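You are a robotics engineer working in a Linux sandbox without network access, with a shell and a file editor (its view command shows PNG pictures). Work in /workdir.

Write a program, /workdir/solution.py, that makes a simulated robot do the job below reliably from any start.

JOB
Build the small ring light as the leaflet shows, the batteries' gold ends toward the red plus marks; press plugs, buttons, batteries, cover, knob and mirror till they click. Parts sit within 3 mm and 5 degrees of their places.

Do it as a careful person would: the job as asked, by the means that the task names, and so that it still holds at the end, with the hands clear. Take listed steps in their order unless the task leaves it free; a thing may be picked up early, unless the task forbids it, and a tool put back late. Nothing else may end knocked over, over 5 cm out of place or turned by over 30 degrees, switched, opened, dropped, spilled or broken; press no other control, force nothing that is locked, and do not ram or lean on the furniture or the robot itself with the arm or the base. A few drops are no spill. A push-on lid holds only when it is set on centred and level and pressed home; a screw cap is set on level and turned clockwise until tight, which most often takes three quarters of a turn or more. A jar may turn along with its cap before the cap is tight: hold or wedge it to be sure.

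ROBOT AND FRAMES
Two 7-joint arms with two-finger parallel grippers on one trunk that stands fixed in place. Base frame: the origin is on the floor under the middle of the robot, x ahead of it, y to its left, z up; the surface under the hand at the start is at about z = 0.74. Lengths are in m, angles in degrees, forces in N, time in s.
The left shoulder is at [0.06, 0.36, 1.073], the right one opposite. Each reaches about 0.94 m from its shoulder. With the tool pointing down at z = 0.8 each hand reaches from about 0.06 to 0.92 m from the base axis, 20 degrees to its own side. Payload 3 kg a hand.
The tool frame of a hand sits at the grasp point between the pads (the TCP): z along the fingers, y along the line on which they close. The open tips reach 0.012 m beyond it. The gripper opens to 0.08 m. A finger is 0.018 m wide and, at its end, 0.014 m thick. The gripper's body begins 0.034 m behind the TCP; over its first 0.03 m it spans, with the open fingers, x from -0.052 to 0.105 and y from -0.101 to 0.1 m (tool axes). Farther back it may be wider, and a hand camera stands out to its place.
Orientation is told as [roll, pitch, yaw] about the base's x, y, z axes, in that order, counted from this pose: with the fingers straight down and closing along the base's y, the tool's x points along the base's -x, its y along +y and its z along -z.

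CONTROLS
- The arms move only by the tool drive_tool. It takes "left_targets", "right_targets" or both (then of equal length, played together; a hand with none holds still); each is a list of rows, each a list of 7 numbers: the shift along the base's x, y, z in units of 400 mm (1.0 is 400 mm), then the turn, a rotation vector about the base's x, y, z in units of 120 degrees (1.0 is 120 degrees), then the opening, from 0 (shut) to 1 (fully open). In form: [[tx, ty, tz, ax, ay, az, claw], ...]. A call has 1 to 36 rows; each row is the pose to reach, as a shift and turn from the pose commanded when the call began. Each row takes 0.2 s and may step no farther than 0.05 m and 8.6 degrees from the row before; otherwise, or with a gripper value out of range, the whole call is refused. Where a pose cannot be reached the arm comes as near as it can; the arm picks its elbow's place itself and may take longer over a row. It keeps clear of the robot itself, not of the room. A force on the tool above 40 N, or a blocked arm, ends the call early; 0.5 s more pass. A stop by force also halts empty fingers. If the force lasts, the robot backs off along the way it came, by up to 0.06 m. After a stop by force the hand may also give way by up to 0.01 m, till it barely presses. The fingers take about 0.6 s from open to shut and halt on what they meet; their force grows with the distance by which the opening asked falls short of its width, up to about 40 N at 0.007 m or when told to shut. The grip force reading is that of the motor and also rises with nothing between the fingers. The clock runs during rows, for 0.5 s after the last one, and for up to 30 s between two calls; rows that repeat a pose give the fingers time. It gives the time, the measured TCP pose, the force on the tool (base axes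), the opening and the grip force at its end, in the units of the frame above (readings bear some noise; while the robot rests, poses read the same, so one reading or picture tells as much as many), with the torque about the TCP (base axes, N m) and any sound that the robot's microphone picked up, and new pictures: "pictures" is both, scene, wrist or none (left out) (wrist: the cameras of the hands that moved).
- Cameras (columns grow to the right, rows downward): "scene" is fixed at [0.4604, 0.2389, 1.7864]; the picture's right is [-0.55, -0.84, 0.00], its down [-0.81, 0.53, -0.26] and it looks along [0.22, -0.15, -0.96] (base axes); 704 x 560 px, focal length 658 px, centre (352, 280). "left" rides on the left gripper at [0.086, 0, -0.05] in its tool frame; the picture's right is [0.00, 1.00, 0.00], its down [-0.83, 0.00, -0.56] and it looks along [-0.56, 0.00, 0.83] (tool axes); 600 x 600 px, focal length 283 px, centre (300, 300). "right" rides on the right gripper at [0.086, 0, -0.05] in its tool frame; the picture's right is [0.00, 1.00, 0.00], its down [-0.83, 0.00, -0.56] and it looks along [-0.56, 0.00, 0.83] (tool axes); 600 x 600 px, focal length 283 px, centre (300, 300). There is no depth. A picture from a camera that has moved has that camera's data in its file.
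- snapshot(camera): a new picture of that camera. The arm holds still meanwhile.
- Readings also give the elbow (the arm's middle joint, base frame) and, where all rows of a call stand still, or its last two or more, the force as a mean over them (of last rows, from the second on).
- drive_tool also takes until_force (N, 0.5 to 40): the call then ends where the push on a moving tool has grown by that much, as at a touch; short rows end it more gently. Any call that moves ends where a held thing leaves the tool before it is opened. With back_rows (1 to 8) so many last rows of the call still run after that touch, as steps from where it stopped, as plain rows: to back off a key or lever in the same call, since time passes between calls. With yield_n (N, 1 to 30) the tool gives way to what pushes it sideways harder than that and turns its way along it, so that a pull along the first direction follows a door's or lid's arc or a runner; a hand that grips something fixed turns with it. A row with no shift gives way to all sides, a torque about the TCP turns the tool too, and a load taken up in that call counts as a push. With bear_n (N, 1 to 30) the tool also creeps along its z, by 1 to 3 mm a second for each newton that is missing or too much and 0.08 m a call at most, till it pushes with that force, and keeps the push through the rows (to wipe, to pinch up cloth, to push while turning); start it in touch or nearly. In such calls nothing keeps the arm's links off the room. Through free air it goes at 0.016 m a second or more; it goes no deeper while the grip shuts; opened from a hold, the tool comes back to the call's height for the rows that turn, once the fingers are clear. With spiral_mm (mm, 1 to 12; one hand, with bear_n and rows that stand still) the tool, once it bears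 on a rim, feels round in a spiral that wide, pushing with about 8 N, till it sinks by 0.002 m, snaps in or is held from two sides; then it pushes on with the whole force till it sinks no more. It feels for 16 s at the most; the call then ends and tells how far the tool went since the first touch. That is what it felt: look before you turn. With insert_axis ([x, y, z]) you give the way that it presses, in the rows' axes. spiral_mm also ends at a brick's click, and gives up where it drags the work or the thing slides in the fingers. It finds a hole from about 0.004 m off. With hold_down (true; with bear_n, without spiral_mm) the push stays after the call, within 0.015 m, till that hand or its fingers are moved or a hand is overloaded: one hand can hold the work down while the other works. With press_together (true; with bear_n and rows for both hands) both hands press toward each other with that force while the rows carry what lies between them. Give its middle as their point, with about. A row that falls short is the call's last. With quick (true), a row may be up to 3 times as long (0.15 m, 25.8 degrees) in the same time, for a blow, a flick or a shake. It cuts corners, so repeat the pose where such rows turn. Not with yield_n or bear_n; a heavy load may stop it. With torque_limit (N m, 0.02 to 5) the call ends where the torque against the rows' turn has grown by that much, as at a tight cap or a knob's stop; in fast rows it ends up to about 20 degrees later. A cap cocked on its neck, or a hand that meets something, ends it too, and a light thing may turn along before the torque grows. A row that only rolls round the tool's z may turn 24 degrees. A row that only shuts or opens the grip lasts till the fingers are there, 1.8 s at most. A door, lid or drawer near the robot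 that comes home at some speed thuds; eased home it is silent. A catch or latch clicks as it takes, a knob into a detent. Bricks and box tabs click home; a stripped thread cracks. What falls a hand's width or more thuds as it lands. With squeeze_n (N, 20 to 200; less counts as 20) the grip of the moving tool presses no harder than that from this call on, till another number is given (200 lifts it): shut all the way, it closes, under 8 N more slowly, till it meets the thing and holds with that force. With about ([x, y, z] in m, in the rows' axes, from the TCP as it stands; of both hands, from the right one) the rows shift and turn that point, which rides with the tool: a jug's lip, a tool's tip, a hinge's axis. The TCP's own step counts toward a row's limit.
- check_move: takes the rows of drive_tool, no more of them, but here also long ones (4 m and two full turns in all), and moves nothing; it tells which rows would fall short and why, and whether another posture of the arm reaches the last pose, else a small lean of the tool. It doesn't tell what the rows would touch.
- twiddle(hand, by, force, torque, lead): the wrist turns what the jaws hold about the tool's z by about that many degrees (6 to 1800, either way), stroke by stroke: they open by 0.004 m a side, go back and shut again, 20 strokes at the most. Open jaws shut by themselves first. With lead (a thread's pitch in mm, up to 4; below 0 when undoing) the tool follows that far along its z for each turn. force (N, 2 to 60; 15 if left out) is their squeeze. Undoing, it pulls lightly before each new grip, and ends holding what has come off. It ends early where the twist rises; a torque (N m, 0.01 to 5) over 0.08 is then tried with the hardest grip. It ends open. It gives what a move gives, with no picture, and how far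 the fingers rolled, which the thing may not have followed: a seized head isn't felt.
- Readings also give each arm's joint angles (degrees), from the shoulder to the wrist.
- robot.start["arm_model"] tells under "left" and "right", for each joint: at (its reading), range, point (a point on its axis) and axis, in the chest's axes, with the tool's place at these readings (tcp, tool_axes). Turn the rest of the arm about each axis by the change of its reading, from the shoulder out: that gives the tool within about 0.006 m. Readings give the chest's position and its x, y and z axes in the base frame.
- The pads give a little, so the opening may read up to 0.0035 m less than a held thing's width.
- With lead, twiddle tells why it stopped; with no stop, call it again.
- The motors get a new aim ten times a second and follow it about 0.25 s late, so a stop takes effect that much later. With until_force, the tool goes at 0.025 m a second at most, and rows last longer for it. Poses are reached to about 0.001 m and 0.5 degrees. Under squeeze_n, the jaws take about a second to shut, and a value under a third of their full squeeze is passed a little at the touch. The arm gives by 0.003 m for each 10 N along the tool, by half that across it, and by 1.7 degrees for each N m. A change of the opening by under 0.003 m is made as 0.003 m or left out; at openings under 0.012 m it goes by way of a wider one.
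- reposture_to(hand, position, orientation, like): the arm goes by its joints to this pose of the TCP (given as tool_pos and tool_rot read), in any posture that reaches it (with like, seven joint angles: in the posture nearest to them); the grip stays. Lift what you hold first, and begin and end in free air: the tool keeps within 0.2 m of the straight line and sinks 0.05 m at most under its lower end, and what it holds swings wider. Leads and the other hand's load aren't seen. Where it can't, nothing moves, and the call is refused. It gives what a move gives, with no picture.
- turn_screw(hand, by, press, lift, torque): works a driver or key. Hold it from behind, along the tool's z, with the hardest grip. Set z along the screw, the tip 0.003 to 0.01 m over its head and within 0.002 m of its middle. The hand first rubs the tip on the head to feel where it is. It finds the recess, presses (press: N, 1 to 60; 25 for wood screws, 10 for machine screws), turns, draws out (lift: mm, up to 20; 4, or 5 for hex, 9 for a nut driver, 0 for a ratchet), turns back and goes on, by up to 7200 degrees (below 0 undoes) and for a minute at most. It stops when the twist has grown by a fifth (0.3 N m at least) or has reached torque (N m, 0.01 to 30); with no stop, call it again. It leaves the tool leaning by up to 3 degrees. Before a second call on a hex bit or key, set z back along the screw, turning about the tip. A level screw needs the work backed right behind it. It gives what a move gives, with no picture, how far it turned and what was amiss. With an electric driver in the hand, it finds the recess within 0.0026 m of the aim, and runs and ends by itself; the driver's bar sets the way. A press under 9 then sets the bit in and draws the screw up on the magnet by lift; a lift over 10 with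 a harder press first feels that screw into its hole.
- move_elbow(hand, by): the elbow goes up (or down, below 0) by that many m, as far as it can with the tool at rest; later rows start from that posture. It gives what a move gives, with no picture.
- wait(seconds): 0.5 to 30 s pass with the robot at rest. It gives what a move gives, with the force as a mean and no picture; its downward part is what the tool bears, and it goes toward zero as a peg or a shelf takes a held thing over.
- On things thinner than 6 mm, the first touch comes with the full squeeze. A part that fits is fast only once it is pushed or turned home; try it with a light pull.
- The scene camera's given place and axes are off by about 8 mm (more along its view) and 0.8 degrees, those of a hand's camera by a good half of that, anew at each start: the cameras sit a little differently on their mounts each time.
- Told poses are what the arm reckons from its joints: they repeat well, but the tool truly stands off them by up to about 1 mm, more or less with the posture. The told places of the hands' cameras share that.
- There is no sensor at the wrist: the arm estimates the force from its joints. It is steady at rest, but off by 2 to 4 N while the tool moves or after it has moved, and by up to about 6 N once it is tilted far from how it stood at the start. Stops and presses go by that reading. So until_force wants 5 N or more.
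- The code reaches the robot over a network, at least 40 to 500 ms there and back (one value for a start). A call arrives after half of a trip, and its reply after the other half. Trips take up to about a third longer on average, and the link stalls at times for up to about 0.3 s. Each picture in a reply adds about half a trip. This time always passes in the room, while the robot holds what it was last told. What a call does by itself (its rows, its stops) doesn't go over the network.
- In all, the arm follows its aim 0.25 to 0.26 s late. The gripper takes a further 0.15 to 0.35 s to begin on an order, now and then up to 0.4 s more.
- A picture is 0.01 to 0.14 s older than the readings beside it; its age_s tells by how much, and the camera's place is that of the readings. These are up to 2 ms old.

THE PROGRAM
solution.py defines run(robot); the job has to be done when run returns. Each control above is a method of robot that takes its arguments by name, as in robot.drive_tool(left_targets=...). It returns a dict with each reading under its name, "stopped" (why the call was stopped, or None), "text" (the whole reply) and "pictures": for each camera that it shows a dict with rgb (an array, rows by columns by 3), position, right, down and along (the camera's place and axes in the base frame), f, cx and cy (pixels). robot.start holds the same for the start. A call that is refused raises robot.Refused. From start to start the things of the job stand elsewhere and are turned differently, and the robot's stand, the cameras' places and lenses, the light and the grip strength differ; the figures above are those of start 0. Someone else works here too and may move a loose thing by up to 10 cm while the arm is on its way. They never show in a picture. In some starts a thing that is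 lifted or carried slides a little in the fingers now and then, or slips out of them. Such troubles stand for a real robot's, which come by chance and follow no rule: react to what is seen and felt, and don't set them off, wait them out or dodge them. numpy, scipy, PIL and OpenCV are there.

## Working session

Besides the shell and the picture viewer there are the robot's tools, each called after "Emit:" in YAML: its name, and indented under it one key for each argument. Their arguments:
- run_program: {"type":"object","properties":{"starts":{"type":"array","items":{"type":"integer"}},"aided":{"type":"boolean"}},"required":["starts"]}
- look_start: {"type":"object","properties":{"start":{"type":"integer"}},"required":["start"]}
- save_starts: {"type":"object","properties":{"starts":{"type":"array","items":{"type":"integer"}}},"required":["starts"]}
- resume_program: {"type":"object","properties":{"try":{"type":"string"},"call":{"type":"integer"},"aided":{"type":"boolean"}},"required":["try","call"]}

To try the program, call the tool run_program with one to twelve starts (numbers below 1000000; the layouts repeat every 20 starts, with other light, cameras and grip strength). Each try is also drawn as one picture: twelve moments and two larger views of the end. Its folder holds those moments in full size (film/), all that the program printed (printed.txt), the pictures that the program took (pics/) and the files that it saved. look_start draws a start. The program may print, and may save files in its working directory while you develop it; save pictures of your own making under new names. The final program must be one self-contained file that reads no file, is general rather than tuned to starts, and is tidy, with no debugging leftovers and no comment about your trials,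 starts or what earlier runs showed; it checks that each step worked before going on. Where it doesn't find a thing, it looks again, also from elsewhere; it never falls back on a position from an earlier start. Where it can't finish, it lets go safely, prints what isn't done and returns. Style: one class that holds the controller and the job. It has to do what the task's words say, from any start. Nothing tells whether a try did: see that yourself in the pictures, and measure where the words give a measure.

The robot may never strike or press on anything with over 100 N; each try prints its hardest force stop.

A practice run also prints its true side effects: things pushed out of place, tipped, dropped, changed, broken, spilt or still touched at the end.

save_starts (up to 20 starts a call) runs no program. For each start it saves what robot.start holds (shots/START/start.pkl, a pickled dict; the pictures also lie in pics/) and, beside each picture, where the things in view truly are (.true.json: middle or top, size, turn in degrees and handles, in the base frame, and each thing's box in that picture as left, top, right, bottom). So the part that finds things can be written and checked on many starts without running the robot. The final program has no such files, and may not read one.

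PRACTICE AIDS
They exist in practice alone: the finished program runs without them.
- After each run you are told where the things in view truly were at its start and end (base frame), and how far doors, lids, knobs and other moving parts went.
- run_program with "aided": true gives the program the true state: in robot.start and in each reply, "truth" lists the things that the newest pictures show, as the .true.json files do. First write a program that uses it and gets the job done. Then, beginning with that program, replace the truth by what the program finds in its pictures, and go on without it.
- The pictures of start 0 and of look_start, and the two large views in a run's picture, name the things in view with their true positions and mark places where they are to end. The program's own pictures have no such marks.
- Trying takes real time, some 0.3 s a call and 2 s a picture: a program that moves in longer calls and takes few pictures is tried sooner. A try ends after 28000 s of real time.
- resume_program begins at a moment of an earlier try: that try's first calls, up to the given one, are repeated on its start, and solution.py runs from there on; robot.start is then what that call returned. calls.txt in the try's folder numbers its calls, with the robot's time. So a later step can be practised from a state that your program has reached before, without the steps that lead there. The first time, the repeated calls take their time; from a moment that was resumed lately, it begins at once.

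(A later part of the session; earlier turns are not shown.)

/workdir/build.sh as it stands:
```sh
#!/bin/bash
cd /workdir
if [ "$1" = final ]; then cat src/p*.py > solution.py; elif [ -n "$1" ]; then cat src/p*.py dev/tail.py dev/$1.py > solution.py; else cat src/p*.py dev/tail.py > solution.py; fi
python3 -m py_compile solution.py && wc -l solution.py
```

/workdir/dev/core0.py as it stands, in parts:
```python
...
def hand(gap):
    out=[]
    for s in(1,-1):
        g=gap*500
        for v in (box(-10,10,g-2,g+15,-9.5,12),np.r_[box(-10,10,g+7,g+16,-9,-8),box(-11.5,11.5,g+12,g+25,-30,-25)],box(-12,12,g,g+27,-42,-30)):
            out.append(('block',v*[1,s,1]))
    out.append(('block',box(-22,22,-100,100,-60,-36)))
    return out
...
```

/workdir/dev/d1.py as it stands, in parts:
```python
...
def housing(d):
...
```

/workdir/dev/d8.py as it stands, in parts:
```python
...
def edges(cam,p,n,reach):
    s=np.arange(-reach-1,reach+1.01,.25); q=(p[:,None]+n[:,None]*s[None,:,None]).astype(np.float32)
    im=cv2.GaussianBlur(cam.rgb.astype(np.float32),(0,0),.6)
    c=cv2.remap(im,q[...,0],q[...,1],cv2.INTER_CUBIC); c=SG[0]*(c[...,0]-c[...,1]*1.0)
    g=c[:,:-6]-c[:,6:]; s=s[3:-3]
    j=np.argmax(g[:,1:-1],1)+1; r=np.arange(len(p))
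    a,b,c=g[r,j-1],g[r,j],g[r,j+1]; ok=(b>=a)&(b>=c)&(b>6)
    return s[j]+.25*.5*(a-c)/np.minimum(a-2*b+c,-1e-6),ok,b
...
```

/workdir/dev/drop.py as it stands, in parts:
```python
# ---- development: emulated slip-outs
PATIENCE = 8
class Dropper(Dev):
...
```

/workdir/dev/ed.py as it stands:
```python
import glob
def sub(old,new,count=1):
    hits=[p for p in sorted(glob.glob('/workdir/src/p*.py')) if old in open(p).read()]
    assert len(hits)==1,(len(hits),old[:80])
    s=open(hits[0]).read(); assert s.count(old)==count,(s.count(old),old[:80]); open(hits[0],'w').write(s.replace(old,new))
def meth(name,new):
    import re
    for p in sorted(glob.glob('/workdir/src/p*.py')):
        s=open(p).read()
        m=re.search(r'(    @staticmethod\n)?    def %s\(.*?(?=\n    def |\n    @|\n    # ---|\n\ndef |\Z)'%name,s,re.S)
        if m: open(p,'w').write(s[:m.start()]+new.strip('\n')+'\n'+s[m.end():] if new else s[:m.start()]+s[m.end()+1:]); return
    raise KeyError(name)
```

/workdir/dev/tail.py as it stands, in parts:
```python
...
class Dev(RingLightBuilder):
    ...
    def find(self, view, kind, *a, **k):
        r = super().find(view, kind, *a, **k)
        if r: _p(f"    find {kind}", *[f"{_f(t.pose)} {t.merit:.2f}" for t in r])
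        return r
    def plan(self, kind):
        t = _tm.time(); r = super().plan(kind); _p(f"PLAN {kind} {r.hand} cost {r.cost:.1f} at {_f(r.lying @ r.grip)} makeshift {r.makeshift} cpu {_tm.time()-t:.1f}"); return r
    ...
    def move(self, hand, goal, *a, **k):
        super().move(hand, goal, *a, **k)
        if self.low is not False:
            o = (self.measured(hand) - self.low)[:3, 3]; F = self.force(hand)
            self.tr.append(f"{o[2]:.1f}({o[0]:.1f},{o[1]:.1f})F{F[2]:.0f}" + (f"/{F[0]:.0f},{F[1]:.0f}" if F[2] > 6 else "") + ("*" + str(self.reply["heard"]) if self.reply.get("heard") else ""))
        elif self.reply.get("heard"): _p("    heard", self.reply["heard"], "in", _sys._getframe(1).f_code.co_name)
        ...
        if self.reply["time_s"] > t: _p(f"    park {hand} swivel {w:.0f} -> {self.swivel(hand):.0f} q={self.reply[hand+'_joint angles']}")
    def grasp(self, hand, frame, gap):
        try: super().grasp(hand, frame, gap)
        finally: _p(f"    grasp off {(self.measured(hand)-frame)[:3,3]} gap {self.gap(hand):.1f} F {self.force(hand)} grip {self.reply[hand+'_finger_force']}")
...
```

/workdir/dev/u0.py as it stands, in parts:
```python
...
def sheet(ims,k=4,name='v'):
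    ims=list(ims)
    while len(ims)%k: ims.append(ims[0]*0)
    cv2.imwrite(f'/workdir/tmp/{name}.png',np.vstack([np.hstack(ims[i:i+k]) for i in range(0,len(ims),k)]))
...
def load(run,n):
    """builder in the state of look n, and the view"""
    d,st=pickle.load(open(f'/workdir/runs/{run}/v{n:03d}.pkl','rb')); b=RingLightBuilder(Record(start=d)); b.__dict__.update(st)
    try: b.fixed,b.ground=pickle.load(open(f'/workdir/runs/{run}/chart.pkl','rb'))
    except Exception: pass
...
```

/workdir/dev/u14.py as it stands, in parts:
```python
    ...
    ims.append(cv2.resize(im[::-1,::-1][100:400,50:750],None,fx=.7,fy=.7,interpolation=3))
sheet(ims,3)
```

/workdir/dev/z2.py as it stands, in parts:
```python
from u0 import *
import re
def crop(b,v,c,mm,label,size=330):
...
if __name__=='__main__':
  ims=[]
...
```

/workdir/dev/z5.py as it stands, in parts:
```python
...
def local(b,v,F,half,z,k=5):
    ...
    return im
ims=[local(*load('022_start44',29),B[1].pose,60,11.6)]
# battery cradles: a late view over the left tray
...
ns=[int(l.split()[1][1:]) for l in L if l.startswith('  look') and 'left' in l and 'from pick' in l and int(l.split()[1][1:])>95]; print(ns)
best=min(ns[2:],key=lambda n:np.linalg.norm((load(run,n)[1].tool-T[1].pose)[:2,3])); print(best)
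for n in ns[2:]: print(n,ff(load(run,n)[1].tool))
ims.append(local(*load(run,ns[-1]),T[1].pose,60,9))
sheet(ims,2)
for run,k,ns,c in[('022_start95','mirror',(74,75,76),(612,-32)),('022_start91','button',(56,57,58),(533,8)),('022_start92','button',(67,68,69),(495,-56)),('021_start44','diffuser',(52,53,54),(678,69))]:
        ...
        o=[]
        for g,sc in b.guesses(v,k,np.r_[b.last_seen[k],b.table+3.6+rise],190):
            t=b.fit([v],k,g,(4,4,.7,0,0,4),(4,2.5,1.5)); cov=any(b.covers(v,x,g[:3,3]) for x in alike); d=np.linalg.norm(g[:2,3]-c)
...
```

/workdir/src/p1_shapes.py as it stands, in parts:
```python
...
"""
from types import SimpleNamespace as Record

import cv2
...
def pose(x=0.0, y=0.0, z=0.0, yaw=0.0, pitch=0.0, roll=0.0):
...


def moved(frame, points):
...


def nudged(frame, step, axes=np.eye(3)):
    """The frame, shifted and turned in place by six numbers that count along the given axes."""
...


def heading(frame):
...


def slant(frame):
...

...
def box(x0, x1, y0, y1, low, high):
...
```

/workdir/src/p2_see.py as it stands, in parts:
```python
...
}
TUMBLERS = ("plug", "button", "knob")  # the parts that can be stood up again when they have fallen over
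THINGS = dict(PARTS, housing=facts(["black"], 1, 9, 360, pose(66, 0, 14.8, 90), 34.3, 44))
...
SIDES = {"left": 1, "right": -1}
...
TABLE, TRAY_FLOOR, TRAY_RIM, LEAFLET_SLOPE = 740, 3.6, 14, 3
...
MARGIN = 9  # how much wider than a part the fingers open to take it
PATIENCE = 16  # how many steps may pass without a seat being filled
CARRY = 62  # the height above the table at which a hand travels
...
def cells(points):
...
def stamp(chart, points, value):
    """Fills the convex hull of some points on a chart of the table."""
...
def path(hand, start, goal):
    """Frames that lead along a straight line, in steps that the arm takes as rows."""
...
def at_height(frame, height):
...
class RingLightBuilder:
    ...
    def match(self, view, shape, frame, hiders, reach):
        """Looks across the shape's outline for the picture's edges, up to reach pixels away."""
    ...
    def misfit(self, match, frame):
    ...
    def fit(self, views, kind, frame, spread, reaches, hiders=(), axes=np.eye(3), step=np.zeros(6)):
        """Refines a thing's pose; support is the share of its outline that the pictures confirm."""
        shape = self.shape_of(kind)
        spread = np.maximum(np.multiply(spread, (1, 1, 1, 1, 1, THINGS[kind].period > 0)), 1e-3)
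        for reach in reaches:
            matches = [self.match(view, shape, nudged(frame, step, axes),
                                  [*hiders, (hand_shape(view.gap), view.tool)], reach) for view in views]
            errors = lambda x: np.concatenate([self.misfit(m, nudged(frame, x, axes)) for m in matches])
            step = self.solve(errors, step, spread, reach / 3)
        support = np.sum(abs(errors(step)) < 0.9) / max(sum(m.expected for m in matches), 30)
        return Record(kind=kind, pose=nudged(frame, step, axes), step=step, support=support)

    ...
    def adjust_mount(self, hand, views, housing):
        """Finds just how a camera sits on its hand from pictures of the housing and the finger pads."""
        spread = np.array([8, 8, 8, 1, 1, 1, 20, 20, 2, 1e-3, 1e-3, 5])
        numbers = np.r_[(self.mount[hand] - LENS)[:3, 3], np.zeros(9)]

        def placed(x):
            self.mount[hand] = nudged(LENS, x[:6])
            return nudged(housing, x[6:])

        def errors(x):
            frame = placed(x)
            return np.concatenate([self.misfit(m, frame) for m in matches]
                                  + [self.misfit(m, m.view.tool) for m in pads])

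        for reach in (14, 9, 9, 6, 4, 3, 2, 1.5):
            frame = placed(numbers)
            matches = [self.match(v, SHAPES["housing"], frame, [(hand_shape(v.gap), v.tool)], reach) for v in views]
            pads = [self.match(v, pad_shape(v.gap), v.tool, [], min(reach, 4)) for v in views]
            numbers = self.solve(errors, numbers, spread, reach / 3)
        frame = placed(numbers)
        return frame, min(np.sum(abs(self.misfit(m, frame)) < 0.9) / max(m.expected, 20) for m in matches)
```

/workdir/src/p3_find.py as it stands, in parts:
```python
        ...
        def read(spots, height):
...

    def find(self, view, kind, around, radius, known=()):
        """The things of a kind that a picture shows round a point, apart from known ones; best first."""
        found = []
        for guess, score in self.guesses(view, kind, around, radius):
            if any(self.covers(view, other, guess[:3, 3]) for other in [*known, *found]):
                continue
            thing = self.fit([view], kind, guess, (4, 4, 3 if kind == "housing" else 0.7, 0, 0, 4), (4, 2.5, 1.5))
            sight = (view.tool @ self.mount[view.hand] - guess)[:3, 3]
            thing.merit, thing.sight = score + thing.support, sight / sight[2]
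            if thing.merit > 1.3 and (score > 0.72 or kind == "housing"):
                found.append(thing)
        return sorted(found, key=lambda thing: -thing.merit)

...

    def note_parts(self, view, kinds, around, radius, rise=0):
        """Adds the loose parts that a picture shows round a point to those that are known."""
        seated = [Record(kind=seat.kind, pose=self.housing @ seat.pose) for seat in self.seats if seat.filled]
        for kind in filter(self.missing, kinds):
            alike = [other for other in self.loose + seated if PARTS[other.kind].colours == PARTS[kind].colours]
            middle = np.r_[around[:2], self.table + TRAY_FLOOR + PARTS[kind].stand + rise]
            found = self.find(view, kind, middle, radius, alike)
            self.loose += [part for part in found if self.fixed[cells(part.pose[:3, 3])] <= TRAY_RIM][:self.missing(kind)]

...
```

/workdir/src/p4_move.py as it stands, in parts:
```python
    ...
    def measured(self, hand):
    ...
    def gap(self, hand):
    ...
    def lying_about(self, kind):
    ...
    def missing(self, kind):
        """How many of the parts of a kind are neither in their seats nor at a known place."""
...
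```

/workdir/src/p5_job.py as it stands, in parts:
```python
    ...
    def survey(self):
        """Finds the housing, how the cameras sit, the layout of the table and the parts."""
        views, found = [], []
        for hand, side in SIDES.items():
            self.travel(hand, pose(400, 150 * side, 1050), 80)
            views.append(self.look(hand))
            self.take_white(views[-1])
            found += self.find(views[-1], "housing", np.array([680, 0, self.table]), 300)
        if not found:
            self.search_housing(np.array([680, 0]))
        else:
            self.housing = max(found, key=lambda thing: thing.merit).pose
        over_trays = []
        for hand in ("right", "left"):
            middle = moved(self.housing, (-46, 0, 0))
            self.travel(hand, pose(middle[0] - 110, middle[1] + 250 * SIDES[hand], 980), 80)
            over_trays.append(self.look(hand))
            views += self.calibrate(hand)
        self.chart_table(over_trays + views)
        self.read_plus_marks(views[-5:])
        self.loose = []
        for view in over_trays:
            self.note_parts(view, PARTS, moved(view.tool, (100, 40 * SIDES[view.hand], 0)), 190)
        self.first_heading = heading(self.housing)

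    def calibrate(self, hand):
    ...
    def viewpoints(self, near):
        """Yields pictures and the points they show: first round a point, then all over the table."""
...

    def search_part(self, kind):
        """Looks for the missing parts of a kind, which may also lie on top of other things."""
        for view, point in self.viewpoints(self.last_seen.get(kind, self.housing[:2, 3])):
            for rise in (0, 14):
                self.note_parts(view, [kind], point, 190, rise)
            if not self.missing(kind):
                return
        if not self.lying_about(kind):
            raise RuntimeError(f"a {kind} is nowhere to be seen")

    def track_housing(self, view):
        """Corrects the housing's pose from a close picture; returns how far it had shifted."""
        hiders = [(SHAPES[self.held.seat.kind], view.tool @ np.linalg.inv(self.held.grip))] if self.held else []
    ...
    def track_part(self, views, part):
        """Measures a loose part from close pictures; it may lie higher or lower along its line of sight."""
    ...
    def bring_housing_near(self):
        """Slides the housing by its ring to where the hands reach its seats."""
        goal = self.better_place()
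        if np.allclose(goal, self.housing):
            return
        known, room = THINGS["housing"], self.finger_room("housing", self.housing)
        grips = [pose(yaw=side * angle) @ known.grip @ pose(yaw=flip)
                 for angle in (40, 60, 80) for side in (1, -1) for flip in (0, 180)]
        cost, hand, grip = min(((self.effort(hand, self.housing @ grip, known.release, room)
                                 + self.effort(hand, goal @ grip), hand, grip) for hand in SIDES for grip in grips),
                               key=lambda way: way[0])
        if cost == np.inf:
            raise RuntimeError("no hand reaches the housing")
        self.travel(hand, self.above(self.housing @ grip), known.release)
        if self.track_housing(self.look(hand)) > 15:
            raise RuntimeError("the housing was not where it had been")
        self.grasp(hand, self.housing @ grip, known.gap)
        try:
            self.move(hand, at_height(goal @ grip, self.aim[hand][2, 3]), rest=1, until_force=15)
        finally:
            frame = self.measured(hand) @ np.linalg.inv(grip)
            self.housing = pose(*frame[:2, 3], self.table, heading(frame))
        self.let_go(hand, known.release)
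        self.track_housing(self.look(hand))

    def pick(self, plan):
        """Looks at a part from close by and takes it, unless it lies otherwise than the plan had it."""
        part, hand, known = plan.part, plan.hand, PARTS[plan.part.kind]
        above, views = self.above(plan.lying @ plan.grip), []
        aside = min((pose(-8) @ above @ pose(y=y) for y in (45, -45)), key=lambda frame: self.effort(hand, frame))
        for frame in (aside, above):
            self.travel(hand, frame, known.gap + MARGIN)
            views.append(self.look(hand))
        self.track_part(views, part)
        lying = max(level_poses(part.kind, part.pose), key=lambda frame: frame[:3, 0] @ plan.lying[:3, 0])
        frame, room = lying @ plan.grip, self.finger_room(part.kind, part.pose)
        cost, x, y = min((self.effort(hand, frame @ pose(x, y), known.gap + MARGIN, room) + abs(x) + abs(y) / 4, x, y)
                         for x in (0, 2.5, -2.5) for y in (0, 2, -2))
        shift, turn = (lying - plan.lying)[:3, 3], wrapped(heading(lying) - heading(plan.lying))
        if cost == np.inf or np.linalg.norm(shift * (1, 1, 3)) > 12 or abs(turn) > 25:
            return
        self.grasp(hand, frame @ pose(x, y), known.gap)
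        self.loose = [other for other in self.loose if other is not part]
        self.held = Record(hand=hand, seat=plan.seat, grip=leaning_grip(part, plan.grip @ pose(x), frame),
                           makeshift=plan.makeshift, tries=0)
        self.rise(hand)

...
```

View /workdir/tmp/v.png

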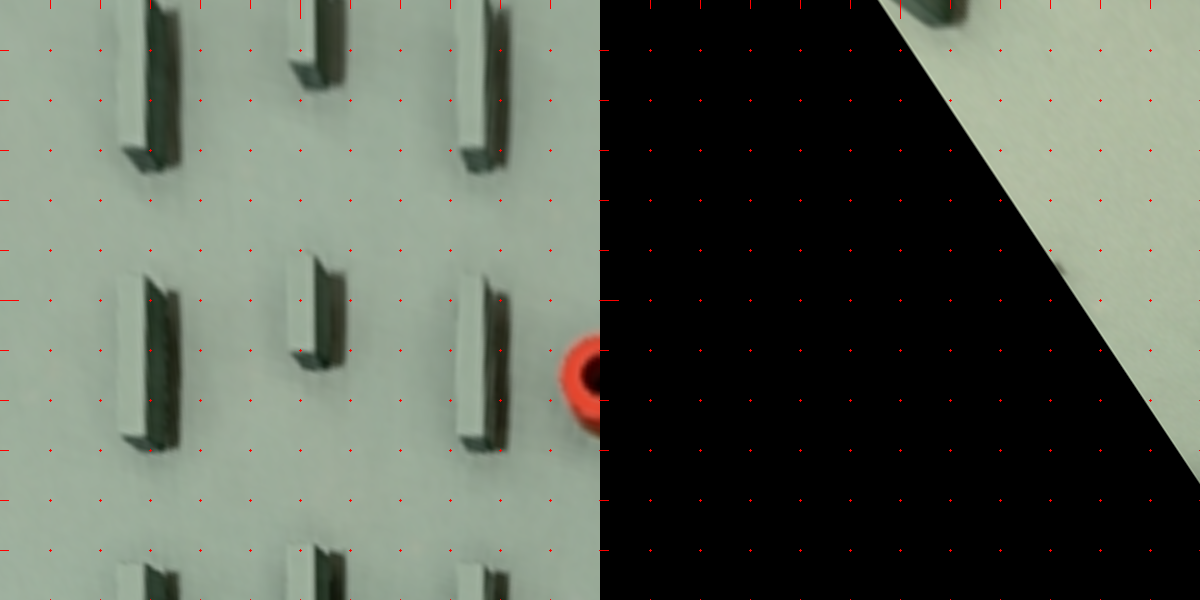

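```bash
cd /workdir/dev; export OMP_NUM_THREADS=1 OPENBLAS_NUM_THREADS=1; python3 - <<'EOF'
s=open('z5.py').read()
s=s.replace("ims=[local(*load('022_start44',29),B[1].pose,60,11.6)]","ims=[]").replace("for n in ns[2:]: print(n,ff(load(run,n)[1].tool))","").replace("ims.append(local(*load(run,ns[-1]),T[1].pose,60,9))","ims+=[local(*load(run,107),T[0].pose,40,10),local(*load(run,107),T[1].pose,40,10),crop(*load(run,107),T[0].pose[:3,3],40,'',400)]").replace("sheet(ims,2)","sheet(ims,3)").replace("b.last_seen[k]","c")
open('z5.py','w').write(s)
EOF
python3 z5.py
```

```text
['[614.2 431.3 751.6 y11.6 s0.0]', '[671.0 442.8 751.6 y11.6 s0.0]', '[727.9 454.3 751.6 y11.4 s0.0]']
['[586.3 374.3 747.3 y-2.3 s0.0]', '[589.0 459.1 747.3 y-2.4 s0.0]']
[96, 97, 99, 100, 101, 102, 104, 105, 107, 108, 110, 111, 113, 114, 116, 117]
108
95 mirror 74 0 *0.75+0.31 *0.58+0.12
95 mirror 74 14 *0.78+0.18
95 mirror 75 0 *0.71+0.09 0.56+0.05 *C0.54+0.12 *0.51+0.10 *0.48+0.11
95 mirror 75 14 *0.72+0.22 *C0.64+0.07 0.62+0.07 0.56+0.04 *0.50+0.10 *C0.49+0.03 *0.49+0.15
95 mirror 76 0 *0.67+0.32 0.66+0.21 0.51+0.05 0.49+0.02
95 mirror 76 14 *0.79+0.27 *C0.57+0.11 0.53+0.02 0.49+0.03 *0.49+0.13
91 button 56 0 0.77+0.00 *0.66+0.06 *0.64+0.47 0.62+0.03 0.58+0.03
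91 button 56 14 0.96+0.13 0.73+0.08 0.71+0.00 *0.64+0.18 0.58+0.06
91 button 57 0 *0.70+0.40 0.64+0.05 0.61+0.00 0.55+0.01 0.54+0.19
91 button 57 14 *0.67+0.36 0.61+0.03 0.61+0.00 0.59+0.10 0.52+0.15
91 button 58 0 0.84+0.22 *0.69+0.45 0.62+0.00 0.59+0.00 0.59+0.03 0.58+0.00
91 button 58 14 0.67+0.30 *0.64+0.28 *0.62+0.04 0.61+0.14 0.59+0.00 0.59+0.06
92 button 67 0 0.91+0.08 *0.89+0.46 0.85+0.00 0.72+0.08
92 button 67 14 0.88+0.08 0.84+0.00 *0.76+0.34 0.65+0.07
92 button 68 0 *0.87+0.30 0.60+0.00 *0.59+0.04 0.57+0.00 0.55+0.00
92 button 68 14 *0.80+0.24 0.56+0.09 0.54+0.00 0.52+0.00 0.52+0.00
92 button 69 0 *0.83+0.19 0.57+0.00 0.53+0.00 0.50+0.00
92 button 69 14 0.83+0.00 *0.72+0.11 0.66+0.00 0.53+0.00 0.52+0.02
44 diffuser 52 0 *0.82+0.43 0.78+0.34 0.75+0.38 0.75+0.29
44 diffuser 52 14 0.78+0.36 0.74+0.39 0.70+0.28 0.70+0.29
44 diffuser 53 0 *0.90+0.36 0.78+0.42 0.75+0.46 0.69+0.34 0.68+0.28
44 diffuser 53 14 0.80+0.40 *0.78+0.39 0.75+0.38 0.73+0.33 0.72+0.37
44 diffuser 54 0 *0.72+0.32 *0.71+0.37 0.68+0.34
44 diffuser 54 14 0.73+0.28 0.68+0.22 0.66+0.22 0.64+0.41 0.64+0.18
```

View /workdir/tmp/v.png

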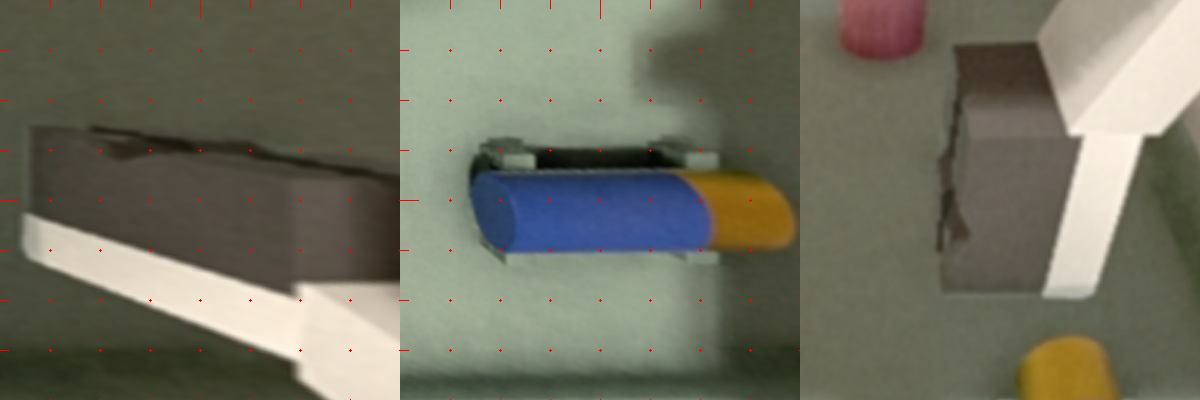

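```bash
cd /workdir/dev; export OMP_NUM_THREADS=1 OPENBLAS_NUM_THREADS=1; cat > z6.py <<'EOF'
from u0 import *
import re,collections
R=collections.defaultdict(list)
for r in sorted(glob.glob('/workdir/runs/01[679]_*')):
    run=os.path.basename(r); L=open(r+'/log.txt').read().split('\n')
    for i,l in enumerate(L):
        if 'in track_part' in l and float(l.split()[-1])>=.5:
            k=l.split()[1]; m=re.search(r'\[(.*?) y(.*?) s(.*?)\]',l); ns=[int(x.split()[1][1:]) for x in L[:i] if x.startswith('  look')][-2:]
            F=pose(*np.array(m.group(1).split(),float),float(m.group(2))); s=[]
            for n in ns:
                b,v=load(run,n); s.append(b.fit([v],k,F,(.01,)*6,(1.5,)).support)
            R[k].append((min(s),*s,float(l.split()[-1]),run[-3:],ns[1],float(m.group(3))))
for k,v in R.items():
    v.sort(); print(k,len(v),'med %.2f'%np.median([x[0] for x in v]),*[f'{x[1]:.2f},{x[2]:.2f}({x[3]} {x[4]}:{x[5]} s{x[6]})' for x in v[:3]])
EOF
time python3 z6.py
```

```text
board 98 med 0.93 0.79,0.76(0.77 t67:29 s0.0) 0.76,0.76(0.76 128:28 s0.0) 0.88,0.83(0.86 t74:25 s0.0)
plug 96 med 0.87 0.74,0.83(0.8 t73:29 s0.0) 0.76,0.86(0.82 t64:28 s0.0) 0.82,0.77(0.78 t74:32 s0.0)
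diffuser 107 med 0.89 0.97,0.12(0.57 131:45 s0.0) 0.73,0.91(0.82 t69:44 s0.0) 0.74,0.97(0.87 t75:37 s0.0)
button 100 med 0.74 0.51,0.74(0.63 t71:55 s0.0) 0.71,0.53(0.6 t75:52 s0.0) 0.73,0.53(0.65 t76:57 s0.0)
battery 64 med 0.87 0.94,0.77(0.89 t61:61 s0.0) 0.79,0.88(0.82 t68:61 s0.0) 0.79,0.85(0.82 t73:65 s0.0)
mirror 34 med 0.81 0.71,0.83(0.77 t70:64 s0.0) 0.73,0.84(0.8 131:68 s0.0) 0.73,0.86(0.81 111:64 s0.0)
knob 32 med 0.92 0.90,0.88(0.91 111:67 s0.0) 0.93,0.89(0.91 t65:67 s0.0) 0.91,0.89(0.91 t74:68 s0.0)
cover 34 med 0.93 0.67,0.82(0.75 t69:82 s0.0) 0.83,0.70(0.74 t73:74 s0.0) 0.71,0.90(0.81 101:77 s0.0)
real	0m28.696s
user	0m20.472s
sys	0m7.231s
```

```bash
cd /workdir/dev; cat > e15.py <<'EOF'
from ed import *
sub('''from types import SimpleNamespace as Record
''','''from contextlib import suppress
from types import SimpleNamespace as Record
''')
sub('''TUMBLERS = (''','''RESTS = {"board": [box(-10, 9, -2.5, 2.5, -8, 0), box(-27, 5, 31.5, 36.5, -8, 0), box(-27, 5, -36.5, -31.5, -8, 0)],
         "battery": [box(-10.5, 10.5, 16, 21, -3.7, 5), box(-10.5, 10.5, -21, -16, -3.7, 5)]}  # fixed to the tray
TUMBLERS = (''')
sub('''        self.first_heading = heading(self.housing)
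''','''        for part in self.loose:
            for rest in RESTS.get(part.kind, ()):
                stamp(self.fixed, moved(part.pose, rest), moved(part.pose, rest)[:, 2].max() - self.table)
        self.first_heading = heading(self.housing)
''')
sub('''        support = np.sum(abs(errors(step)) < 0.9) / max(sum(m.expected for m in matches), 30)
        return Record(kind=kind, pose=nudged(frame, step, axes), step=step, support=support)''',
'''        frame = nudged(frame, step, axes)
        shares = [self.confirmed(match, frame) for match in matches]
        return Record(kind=kind, pose=frame, step=step, support=min(np.mean(shares), min(shares) + 0.2))''')
sub('''        return frame, min(np.sum(abs(self.misfit(m, frame)) < 0.9) / max(m.expected, 20) for m in matches)''',
'''        return frame, min(self.confirmed(match, frame) for match in matches)''')
sub('''    @staticmethod
    def solve(''','''    def confirmed(self, match, frame):
        """The share of an outline that lies on the picture's edges."""
        return np.sum(abs(self.misfit(match, frame)) < 0.9) / max(match.expected, 30)

    @staticmethod
    def solve(''')
sub('''    def find(self, view, kind, around, radius, known=()):''','''    def find(self, view, kind, around, radius, known=(), doubt=0):''')
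sub('''thing.merit > 1.3 and (score > 0.72 or kind == "housing")''','''thing.merit > 1.3 - doubt and (score > 0.72 - doubt or kind == "housing")''')
sub('''kinds, around, radius, rise=0):''','''kinds, around, rise=0, doubt=0):''')
sub('''self.find(view, kind, middle, radius, alike)
            self.loose += [part for part in found if self.fixed[cells(part.pose[:3, 3])] <= TRAY_RIM][:self.missing(kind)]''','''[part for part in self.find(view, kind, middle, 190, alike, doubt)
                     if self.fixed[cells(part.pose[:3, 3])] <= TRAY_RIM]
            self.loose += found[:self.missing(kind)]''')
sub('''(100, 40 * SIDES[view.hand], 0)), 190)''','''(100, 40 * SIDES[view.hand], 0)))''')
meth('search_part','''
    def search_part(self, kind):
        """Looks for the missing parts of a kind. One that fell may lie on other things, and match less well."""
        for doubt in (0, 0.3) if kind in self.fallen else (0,):
            for view, point in self.viewpoints(self.last_seen.get(kind, self.housing[:2, 3])):
                for rise in (0, 14):
                    self.note_parts(view, [kind], point, rise, doubt)
                if not self.missing(kind):
                    return
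        if not self.lying_about(kind):
            raise RuntimeError(f"a {kind} is nowhere to be seen")
''')
meth('grasp','''
    def grasp(self, hand, frame, gap, slack=2.5):
        """Goes down round a thing and takes hold of it, at most some slack short of the frame."""
        self.move(hand, at_height(frame, max(self.table + CARRY - 15, frame[2, 3] + 18)), rest=1)
        with suppress(RuntimeError):
            self.move(hand, frame, rest=2, until_force=12)
        short = self.measured(hand)[2, 3] - frame[2, 3]
        if short > slack:
            raise RuntimeError("a finger landed on something")
        self.move(hand, frame if short < 2.5 else pose(z=short + 1) @ frame, 0, rest=3)
        if abs(self.gap(hand) - gap) > 1.5:
            raise RuntimeError(f"the fingers closed to {self.gap(hand):.1f} mm instead of {gap} mm")

    @contextmanager
    def trying(self, frame):
        """If what is done within goes amiss, later plans shun this frame of the hand."""
        self.failed_grasps.append(frame)
        yield
        self.failed_grasps.pop()
''')
sub('import suppress','import contextmanager, suppress')
sub('''        self.grasp(hand, self.housing @ grip, known.gap)
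''','''        with self.trying(self.housing @ grip):
            self.grasp(hand, self.housing @ grip, known.gap)
''')
sub('''        self.track_part(views, part)
''','''        with self.trying(plan.lying @ plan.grip):
            self.track_part(views, part)
''')
sub('''        self.grasp(hand, frame @ pose(x, y), known.gap)
''','''        with self.trying(frame):
            self.grasp(hand, frame @ pose(x, y), known.gap, 8 if slant(part.pose) > 35 else 2.5)
''')
sub('PATIENCE = 16','PATIENCE = 24')
EOF
python3 e15.py; cd ..; sed -i 's/PATIENCE = 8/PATIENCE = 12/' dev/drop.py; python3 - <<'EOF'
s=open('/workdir/dev/tail.py').read()
s=s.replace('''def grasp(self, hand, frame, gap):
        try: super().grasp(hand, frame, gap)''','''def grasp(self, hand, frame, *a):
        try: super().grasp(hand, frame, *a)''')
open('/workdir/dev/tail.py','w').write(s)
EOF
./build.sh drop
```

```text
1339 solution.py
```

Emit:
run_program:
  starts: [91,92,95,44,85,88,101,112]

```text
start 91: the program ran to its end; ended at 876 s after 561 calls; force stops 0; side effects: none; picture: runs/023_start91/film.png
truly, at the start (base frame, m): ring light housing middle [0.525, -0.019, 0.753], turned -79.0 degrees; curved lamp board middle [0.628, 0.291, 0.757], turned -94.0 degrees; curved diffuser middle [0.637, -0.348, 0.75], turned -93.0 degrees; curved lamp board middle [0.57, 0.295, 0.757], turned -94.0 degrees; curved diffuser middle [0.579, -0.345, 0.75], turned -93.0 degrees; curved lamp board middle [0.512, 0.299, 0.757], turned -94.0 degrees; curved diffuser middle [0.521, -0.342, 0.75], turned -93.0 degrees; link plug middle [0.62, 0.161, 0.748], turned -94.0 degrees; lock button middle [0.645, -0.218, 0.749], turned -93.0 degrees; link plug middle [0.568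, 0.165, 0.748], turned -94.0 degrees; lock button middle [0.59, -0.216, 0.749], turned -93.0 degrees; link plug middle [0.516, 0.168, 0.748], turned -94.0 degrees; lock button middle [0.535, -0.213, 0.749], turned -93.0 degrees; blue battery middle [0.438, 0.337, 0.755], turned -94.0 degrees; blue battery middle [0.432, 0.252, 0.755], turned -94.0 degrees; battery cover middle [0.452, -0.372, 0.749], turned -93.0 degrees
truly, at the end (base frame, m): ring light housing middle [0.521, -0.02, 0.753], turned -79.0 degrees; curved diffuser middle [0.584, 0.04, 0.754], turned -19.0 degrees; curved diffuser middle [0.514, -0.022, 0.754], turned 102.0 degrees; curved diffuser middle [0.602, -0.052, 0.754], turned -139.0 degrees; link plug middle [0.545, -0.074, 0.752], turned 174.0 degrees; lock button middle [0.545, -0.074, 0.766], turned -66.0 degrees; link plug middle [0.631, 0.002, 0.753], turned -67.0 degrees; lock button middle [0.631, 0.002, 0.766], turned -61.0 degrees; lock button middle [0.523, 0.039, 0.766], turned -26.0 degrees; blue battery middle [0.448, -0.035, 0.757], turned -79.0 degrees; battery cover middle [0.457, -0.033, 0.764], turned -79.0 degrees; dimmer knob middle [0.413, -0.042, 0.757], turned -53.0 degrees; small round mirror middle [0.566, -0.011, 0.757], turned -67.0 degrees; right ring light part tray middle [0.546, -0.301, 0.746], turned -93.0 degrees; left ring light part tray middle [0.532, 0.255, 0.746], turned -94.0 degrees
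T: DROP button
The ring light is built.

start 92: the program ran to its end; ended at 1247 s after 689 calls; force stops 1, the hardest at 40 N; side effects: none; picture: runs/023_start92/film.png
truly, at the start (base frame, m): ring light housing middle [0.523, 0.06, 0.753], turned -90.0 degrees; curved lamp board middle [0.61, 0.359, 0.757], turned -92.0 degrees; curved diffuser middle [0.639, -0.233, 0.75], turned -77.0 degrees; curved lamp board middle [0.552, 0.361, 0.757], turned -92.0 degrees; curved diffuser middle [0.583, -0.246, 0.75], turned -77.0 degrees; curved lamp board middle [0.494, 0.363, 0.757], turned -92.0 degrees; curved diffuser middle [0.526, -0.259, 0.75], turned -77.0 degrees; link plug middle [0.607, 0.229, 0.748], turned -92.0 degrees; lock button middle [0.613, -0.106, 0.749], turned -77.0 degrees; link plug middle [0.555, 0.231, 0.748], turned -92.0 degrees; lock button middle [0.559, -0.118, 0.749], turned -77.0 degrees; link plug middle [0.503, 0.233, 0.748], turned -92.0 degrees; lock button middle [0.505, -0.13, 0.749], turned -77.0 degrees; blue battery middle [0.419, 0.399, 0.755], turned -92.0 degrees; blue battery middle [0.416, 0.314, 0.755], turned -92.0 degrees; battery cover middle [0.468, -0.305, 0.749], turned -77.0 degrees
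truly, at the end (base frame, m): ring light housing middle [0.472, 0.083, 0.753], turned -85.0 degrees; curved diffuser middle [0.549, 0.043, 0.754], turned -145.0 degrees; curved diffuser middle [0.541, 0.136, 0.754], turned -25.0 degrees; curved lamp board middle [0.549, 0.042, 0.75], turned -145.0 degrees; curved diffuser middle [0.465, 0.082, 0.754], turned 95.0 degrees; link plug middle [0.584, 0.093, 0.753], turned -67.0 degrees; lock button middle [0.48, 0.141, 0.766], turned -58.0 degrees; link plug middle [0.49, 0.027, 0.752], turned 109.0 degrees; lock button middle [0.584, 0.093, 0.766], turned -72.0 degrees; link plug middle [0.48, 0.141, 0.752], turned -132.0 degrees; lock button middle [0.49, 0.027, 0.766], turned -72.0 degrees; blue battery middle [0.416, 0.078, 0.757], turned -85.0 degrees; blue battery middle [0.398, 0.077, 0.757], turned -85.0 degrees; battery cover middle [0.412, 0.034, 0.758], turned -80.0 degrees; dimmer knob middle [0.363, 0.074, 0.757], turned -72.0 degrees; small round mirror middle [0.518, 0.087, 0.757], turned -68.0 degrees
T: the pictures of the housing do not agree
T: DROP board
T: DROP plug
T: a finger landed on something
T: DROP mirror
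T: DROP cover
T: a finger landed on something
T: a finger landed on something
T: a finger landed on something
T: a finger landed on something
T: a finger landed on something
T: a finger landed on something
T: a finger landed on something
T: a finger landed on something
T: a finger landed on something
Not done: cover.

start 95: the program ran to its end; ended at 729 s after 547 calls; force stops 0; side effects: none; picture: runs/023_start95/film.png
truly, at the start (base frame, m): ring light housing middle [0.584, 0.001, 0.753], turned -89.0 degrees; curved lamp board middle [0.674, 0.367, 0.757], turned -82.0 degrees; curved diffuser middle [0.685, -0.301, 0.75], turned -93.0 degrees; curved lamp board middle [0.616, 0.359, 0.757], turned -82.0 degrees; curved diffuser middle [0.627, -0.298, 0.75], turned -93.0 degrees; curved lamp board middle [0.559, 0.352, 0.757], turned -82.0 degrees; curved diffuser middle [0.569, -0.296, 0.75], turned -93.0 degrees; link plug middle [0.693, 0.238, 0.748], turned -82.0 degrees; lock button middle [0.693, -0.172, 0.749], turned -93.0 degrees; link plug middle [0.641, 0.231, 0.748], turned -82.0 degrees; lock button middle [0.638, -0.169, 0.749], turned -93.0 degrees; link plug middle [0.59, 0.225, 0.748], turned -82.0 degrees; lock button middle [0.583, -0.166, 0.749], turned -93.0 degrees; blue battery middle [0.479, 0.374, 0.755], turned -82.0 degrees; blue battery middle [0.49, 0.29, 0.755], turned -82.0 degrees; battery cover middle [0.5, -0.325, 0.749], turned -93.0 degrees
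truly, at the end (base frame, m): ring light housing middle [0.583, 0.004, 0.753], turned -90.0 degrees; curved diffuser middle [0.656, 0.051, 0.754], turned -30.0 degrees; curved diffuser middle [0.575, 0.004, 0.754], turned 90.0 degrees; curved lamp board middle [0.657, -0.043, 0.75], turned -150.0 degrees; curved diffuser middle [0.657, -0.043, 0.754], turned -150.0 degrees; link plug middle [0.597, -0.053, 0.752], turned 173.0 degrees; lock button middle [0.596, 0.061, 0.766], turned -77.0 degrees; link plug middle [0.695, 0.005, 0.752], turned -67.0 degrees; lock button middle [0.597, -0.053, 0.766], turned -77.0 degrees; link plug middle [0.596, 0.061, 0.752], turned -127.0 degrees; lock button middle [0.695, 0.005, 0.766], turned -78.0 degrees; battery cover middle [0.517, 0.003, 0.764], turned -90.0 degrees; dimmer knob middle [0.473, 0.003, 0.757], turned -39.0 degrees; small round mirror middle [0.629, 0.004, 0.757], turned -78.0 degrees; left ring light part tray middle [0.59, 0.313, 0.746], turned -83.0 degrees; right ring light part tray middle [0.594, -0.255, 0.746], turned -93.0 degrees
T: DROP knob
The ring light is built.

start 44: the program ran to its end; ended at 1078 s after 762 calls; force stops 0; side effects: none; picture: runs/023_start44/film.png
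truly, at the start (base frame, m): ring light housing middle [0.652, 0.096, 0.753], turned 82.0 degrees; curved lamp board middle [0.716, 0.451, 0.757], turned -79.0 degrees; curved diffuser middle [0.748, -0.232, 0.75], turned -85.0 degrees; curved lamp board middle [0.66, 0.44, 0.757], turned -79.0 degrees; curved diffuser middle [0.69, -0.237, 0.75], turned -85.0 degrees; curved lamp board middle [0.603, 0.428, 0.757], turned -79.0 degrees; curved diffuser middle [0.633, -0.243, 0.75], turned -85.0 degrees; link plug middle [0.744, 0.324, 0.748], turned -79.0 degrees; lock button middle [0.738, -0.102, 0.749], turned -85.0 degrees; link plug middle [0.693, 0.314, 0.748], turned -79.0 degrees; lock button middle [0.683, -0.107, 0.749], turned -85.0 degrees; link plug middle [0.642, 0.304, 0.748], turned -79.0 degrees; lock button middle [0.628, -0.112, 0.749], turned -85.0 degrees; blue battery middle [0.522, 0.446, 0.755], turned -79.0 degrees; blue battery middle [0.538, 0.362, 0.755], turned -79.0 degrees; battery cover middle [0.569, -0.282, 0.749], turned -85.0 degrees
truly, at the end (base frame, m): ring light housing middle [0.649, 0.098, 0.753], turned 82.0 degrees; curved diffuser middle [0.656, 0.097, 0.754], turned -98.0 degrees; curved diffuser middle [0.571, 0.06, 0.754], turned 143.0 degrees; curved lamp board middle [0.583, 0.155, 0.75], turned 22.0 degrees; curved diffuser middle [0.582, 0.154, 0.754], turned 22.0 degrees; link plug middle [0.537, 0.113, 0.753], turned -85.0 degrees; lock button middle [0.537, 0.113, 0.766], turned -48.0 degrees; link plug middle [0.643, 0.156, 0.753], turned 46.0 degrees; lock button middle [0.643, 0.156, 0.766], turned -59.0 degrees; link plug middle [0.628, 0.043, 0.753], turned -146.0 degrees; lock button middle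 [0.628, 0.043, 0.766], turned -92.0 degrees; blue battery middle [0.705, 0.09, 0.757], turned 82.0 degrees; blue battery middle [0.723, 0.088, 0.757], turned 82.0 degrees; battery cover middle [0.57, 0.007, 0.756], turned -100.0 degrees; dimmer knob middle [0.757, 0.083, 0.757], turned -71.0 degrees; small round mirror middle [0.603, 0.104, 0.757], turned -47.0 degrees
T: DROP plug
T: DROP diffuser
T: the diffuser was not where it had been
T: DROP diffuser
T: DROP button
T: DROP cover
T: a finger landed on something
T: a finger landed on something
T: a finger landed on something
T: a finger landed on something
T: a finger landed on something
T: a finger landed on something
T: a finger landed on something
Not done: cover.

start 85: the program ran to its end; ended at 870 s after 707 calls; force stops 0; side effects: none; picture: runs/023_start85/film.png
truly, at the start (base frame, m): ring light housing middle [0.534, 0.06, 0.753], turned -85.0 degrees; curved lamp board middle [0.604, 0.36, 0.757], turned -88.0 degrees; curved diffuser middle [0.609, -0.343, 0.75], turned -96.0 degrees; curved lamp board middle [0.546, 0.358, 0.757], turned -88.0 degrees; curved diffuser middle [0.551, -0.336, 0.75], turned -96.0 degrees; curved lamp board middle [0.488, 0.356, 0.757], turned -88.0 degrees; curved diffuser middle [0.494, -0.33, 0.75], turned -96.0 degrees; link plug middle [0.611, 0.23, 0.748], turned -88.0 degrees; lock button middle [0.625, -0.214, 0.749], turned -96.0 degrees; link plug middle [0.559, 0.228, 0.748], turned -88.0 degrees; lock button middle [0.57, -0.208, 0.749], turned -96.0 degrees; link plug middle [0.507, 0.227, 0.748], turned -88.0 degrees; lock button middle [0.515, -0.202, 0.749], turned -96.0 degrees; blue battery middle [0.411, 0.386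, 0.755], turned -88.0 degrees; blue battery middle [0.414, 0.301, 0.755], turned -88.0 degrees; battery cover middle [0.423, -0.356, 0.749], turned -96.0 degrees
truly, at the end (base frame, m): ring light housing middle [0.532, 0.063, 0.753], turned -83.0 degrees; curved diffuser middle [0.599, 0.119, 0.754], turned -23.0 degrees; curved diffuser middle [0.523, 0.062, 0.754], turned 97.0 degrees; curved diffuser middle [0.61, 0.026, 0.754], turned -143.0 degrees; link plug middle [0.552, 0.008, 0.753], turned 177.0 degrees; lock button middle [0.538, 0.122, 0.766], turned -74.0 degrees; link plug middle [0.538, 0.122, 0.753], turned -124.0 degrees; lock button middle [0.643, 0.077, 0.766], turned -103.0 degrees; link plug middle [0.643, 0.077, 0.753], turned -64.0 degrees; lock button middle [0.552, 0.008, 0.766], turned -74.0 degrees; blue battery middle [0.458, 0.054, 0.757], turned -83.0 degrees; battery cover middle [0.467, 0.055, 0.764], turned -83.0 degrees; dimmer knob middle [0.423, 0.049, 0.757], turned -66.0 degrees; small round mirror middle [0.578, 0.069, 0.757], turned -67.0 degrees; left ring light part tray middle [0.512, 0.315, 0.746], turned -88.0 degrees; right ring light part tray middle [0.521, -0.291, 0.746], turned -96.0 degrees
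T: DROP mirror
T: the mirror does not go into its seat
T: the mirror does not go into its seat
T: the mirror does not go into its seat
The ring light is built.

start 88: the program ran to its end; ended at 740 s after 535 calls; force stops 0; side effects: none; picture: runs/023_start88/film.png
truly, at the start (base frame, m): ring light housing middle [0.548, 0.043, 0.753], turned -94.0 degrees; curved lamp board middle [0.605, 0.358, 0.757], turned -88.0 degrees; curved diffuser middle [0.621, -0.281, 0.75], turned -96.0 degrees; curved lamp board middle [0.547, 0.356, 0.757], turned -88.0 degrees; curved diffuser middle [0.563, -0.275, 0.75], turned -96.0 degrees; curved lamp board middle [0.489, 0.354, 0.757], turned -88.0 degrees; curved diffuser middle [0.506, -0.269, 0.75], turned -96.0 degrees; link plug middle [0.611, 0.228, 0.748], turned -88.0 degrees; lock button middle [0.636, -0.152, 0.749], turned -96.0 degrees; link plug middle [0.559, 0.226, 0.748], turned -88.0 degrees; lock button middle [0.581, -0.146, 0.749], turned -96.0 degrees; link plug middle [0.507, 0.224, 0.748], turned -88.0 degrees; lock button middle [0.527, -0.141, 0.749], turned -96.0 degrees; blue battery middle [0.411, 0.384, 0.755], turned -88.0 degrees; blue battery middle [0.414, 0.299, 0.755], turned -88.0 degrees; battery cover middle [0.435, -0.295, 0.749], turned -96.0 degrees
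truly, at the end (base frame, m): ring light housing middle [0.547, 0.045, 0.753], turned -94.0 degrees; curved diffuser middle [0.54, 0.046, 0.754], turned 85.0 degrees; curved diffuser middle [0.623, 0.088, 0.754], turned -33.0 degrees; curved diffuser middle [0.618, -0.006, 0.754], turned -154.0 degrees; link plug middle [0.557, -0.012, 0.753], turned 168.0 degrees; lock button middle [0.565, 0.102, 0.766], turned -54.0 degrees; lock button middle [0.66, 0.038, 0.766], turned -79.0 degrees; link plug middle [0.565, 0.102, 0.753], turned -129.0 degrees; lock button middle [0.557, -0.012, 0.766], turned -99.0 degrees; blue battery middle [0.376, 0.009, 0.747], turned -55.0 degrees; blue battery middle [0.473, 0.05, 0.757], turned -93.0 degrees; battery cover middle [0.435, -0.295, 0.749], turned -96.0 degrees; dimmer knob middle [0.436, 0.222, 0.751], turned -88.0 degrees; small round mirror middle [0.449, -0.181, 0.749], turned -96.0 degrees; left ring light part tray middle [0.514, 0.313, 0.746], turned -88.0 degrees; right ring light part tray middle [0.533, -0.23, 0.746], turned -96.0 degrees
T: the right hand did not arrive: stopped in row 11 (right hand): the hel
T: the diffuser does not go into its seat
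T: DROP battery
T: the battery was not where it had been
T: the battery was not where it had been
T: the left hand did not arrive: out of reach
T: there is no free spot for the battery
T: there is no free spot for the battery
T: there is no free spot for the battery
T: there is no free spot for the battery
T: there is no free spot for the battery
T: there is no free spot for the battery
T: the left hand did not arrive: out of reach
Not done: battery, mirror, knob, cover.

start 101: the program ran to its end; ended at 916 s after 638 calls; force stops 0; side effects: none; picture: runs/023_start101/film.png
truly, at the start (base frame, m): ring light housing middle [0.608, 0.068, 0.753], turned 101.0 degrees; curved lamp board middle [0.655, 0.392, 0.757], turned -93.0 degrees; curved diffuser middle [0.694, -0.246, 0.75], turned -77.0 degrees; curved lamp board middle [0.597, 0.395, 0.757], turned -93.0 degrees; curved diffuser middle [0.638, -0.259, 0.75], turned -77.0 degrees; curved lamp board middle [0.539, 0.397, 0.757], turned -93.0 degrees; curved diffuser middle [0.581, -0.271, 0.75], turned -77.0 degrees; link plug middle [0.651, 0.262, 0.748], turned -93.0 degrees; lock button middle [0.668, -0.119, 0.749], turned -77.0 degrees; link plug middle [0.599, 0.264, 0.748], turned -93.0 degrees; lock button middle [0.614, -0.131, 0.749], turned -77.0 degrees; link plug middle [0.547, 0.267, 0.748], turned -93.0 degrees; lock button middle [0.56, -0.143, 0.749], turned -77.0 degrees; blue battery middle [0.465, 0.434, 0.755], turned -93.0 degrees; blue battery middle [0.461, 0.349, 0.755], turned -93.0 degrees; battery cover middle [0.523, -0.318, 0.749], turned -77.0 degrees
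truly, at the end (base frame, m): ring light housing middle [0.602, 0.069, 0.753], turned 101.0 degrees; curved diffuser middle [0.61, 0.07, 0.754], turned -79.0 degrees; curved diffuser middle [0.538, 0.008, 0.754], turned 161.0 degrees; curved diffuser middle [0.521, 0.101, 0.754], turned 41.0 degrees; lock button middle [0.578, 0.122, 0.766], turned -51.0 degrees; lock button middle [0.491, 0.047, 0.766], turned -51.0 degrees; link plug middle [0.599, 0.01, 0.752], turned -125.0 degrees; lock button middle [0.599, 0.01, 0.766], turned -66.0 degrees; blue battery middle [0.675, 0.083, 0.757], turned 101.0 degrees; blue battery middle [0.657, 0.079, 0.757], turned 101.0 degrees; battery cover middle [0.666, 0.081, 0.764], turned -79.0 degrees; dimmer knob middle [0.709, 0.09, 0.757], turned -50.0 degrees; small round mirror middle [0.556, 0.06, 0.757], turned -52.0 degrees; left ring light part tray middle [0.56, 0.354, 0.746], turned -93.0 degrees; right ring light part tray middle [0.594, -0.225, 0.746], turned -77.0 degrees
T: DROP board
T: DROP plug
T: DROP diffuser
T: a finger landed on something
T: a finger landed on something
T: the fingers closed to 26.6 mm instead of 24.8 mm
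T: DROP knob
The ring light is built.

start 112: the program ran to its end; ended at 870 s after 546 calls; force stops 0; side effects: none; picture: runs/023_start112/film.png
truly, at the start (base frame, m): ring light housing middle [0.523, 0.06, 0.753], turned -90.0 degrees; curved lamp board middle [0.609, 0.359, 0.757], turned -92.0 degrees; curved diffuser middle [0.639, -0.233, 0.75], turned -77.0 degrees; curved lamp board middle [0.552, 0.361, 0.757], turned -92.0 degrees; curved diffuser middle [0.583, -0.246, 0.75], turned -77.0 degrees; curved lamp board middle [0.494, 0.363, 0.757], turned -92.0 degrees; curved diffuser middle [0.526, -0.258, 0.75], turned -77.0 degrees; link plug middle [0.607, 0.229, 0.748], turned -92.0 degrees; lock button middle [0.613, -0.106, 0.749], turned -77.0 degrees; link plug middle [0.555, 0.231, 0.748], turned -92.0 degrees; lock button middle [0.559, -0.118, 0.749], turned -77.0 degrees; link plug middle [0.503, 0.233, 0.748], turned -92.0 degrees; lock button middle [0.505, -0.13, 0.749], turned -77.0 degrees; blue battery middle [0.419, 0.399, 0.755], turned -92.0 degrees; blue battery middle [0.416, 0.314, 0.755], turned -92.0 degrees; battery cover middle [0.468, -0.305, 0.749], turned -77.0 degrees
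truly, at the end (base frame, m): ring light housing middle [0.521, 0.06, 0.753], turned -91.0 degrees; curved lamp board middle [0.594, 0.012, 0.75], turned -151.0 degrees; curved diffuser middle [0.594, 0.013, 0.754], turned -150.0 degrees; curved lamp board middle [0.594, 0.106, 0.75], turned -30.0 degrees; curved diffuser middle [0.514, 0.06, 0.754], turned 90.0 degrees; curved lamp board middle [0.514, 0.06, 0.75], turned 90.0 degrees; curved diffuser middle [0.594, 0.106, 0.754], turned -30.0 degrees; link plug middle [0.534, 0.003, 0.752], turned -174.0 degrees; lock button middle [0.535, 0.117, 0.766], turned -61.0 degrees; lock button middle [0.534, 0.003, 0.766], turned -78.0 degrees; link plug middle [0.535, 0.117, 0.752], turned -137.0 degrees; lock button middle [0.633, 0.059, 0.766], turned -78.0 degrees; blue battery middle [0.419, 0.399, 0.755], turned -92.0 degrees; blue battery middle [0.448, 0.076, 0.766], turned -86.0 degrees; battery cover middle [0.468, -0.305, 0.749], turned -77.0 degrees; dimmer knob middle [0.432, 0.236, 0.751], turned -92.0 degrees
T: DROP board
T: DROP board
T: DROP diffuser
T: DROP battery
T: the battery was not where it had been
T: the battery was not where it had been
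T: the battery was not where it had been
T: the battery was not where it had been
T: the battery was not where it had been
T: the battery was not where it had been
T: the battery was not where it had been
T: the battery was not where it had been
T: the battery was not where it had been
T: the battery was not where it had been
Not done: battery, battery, mirror, knob, cover.
```

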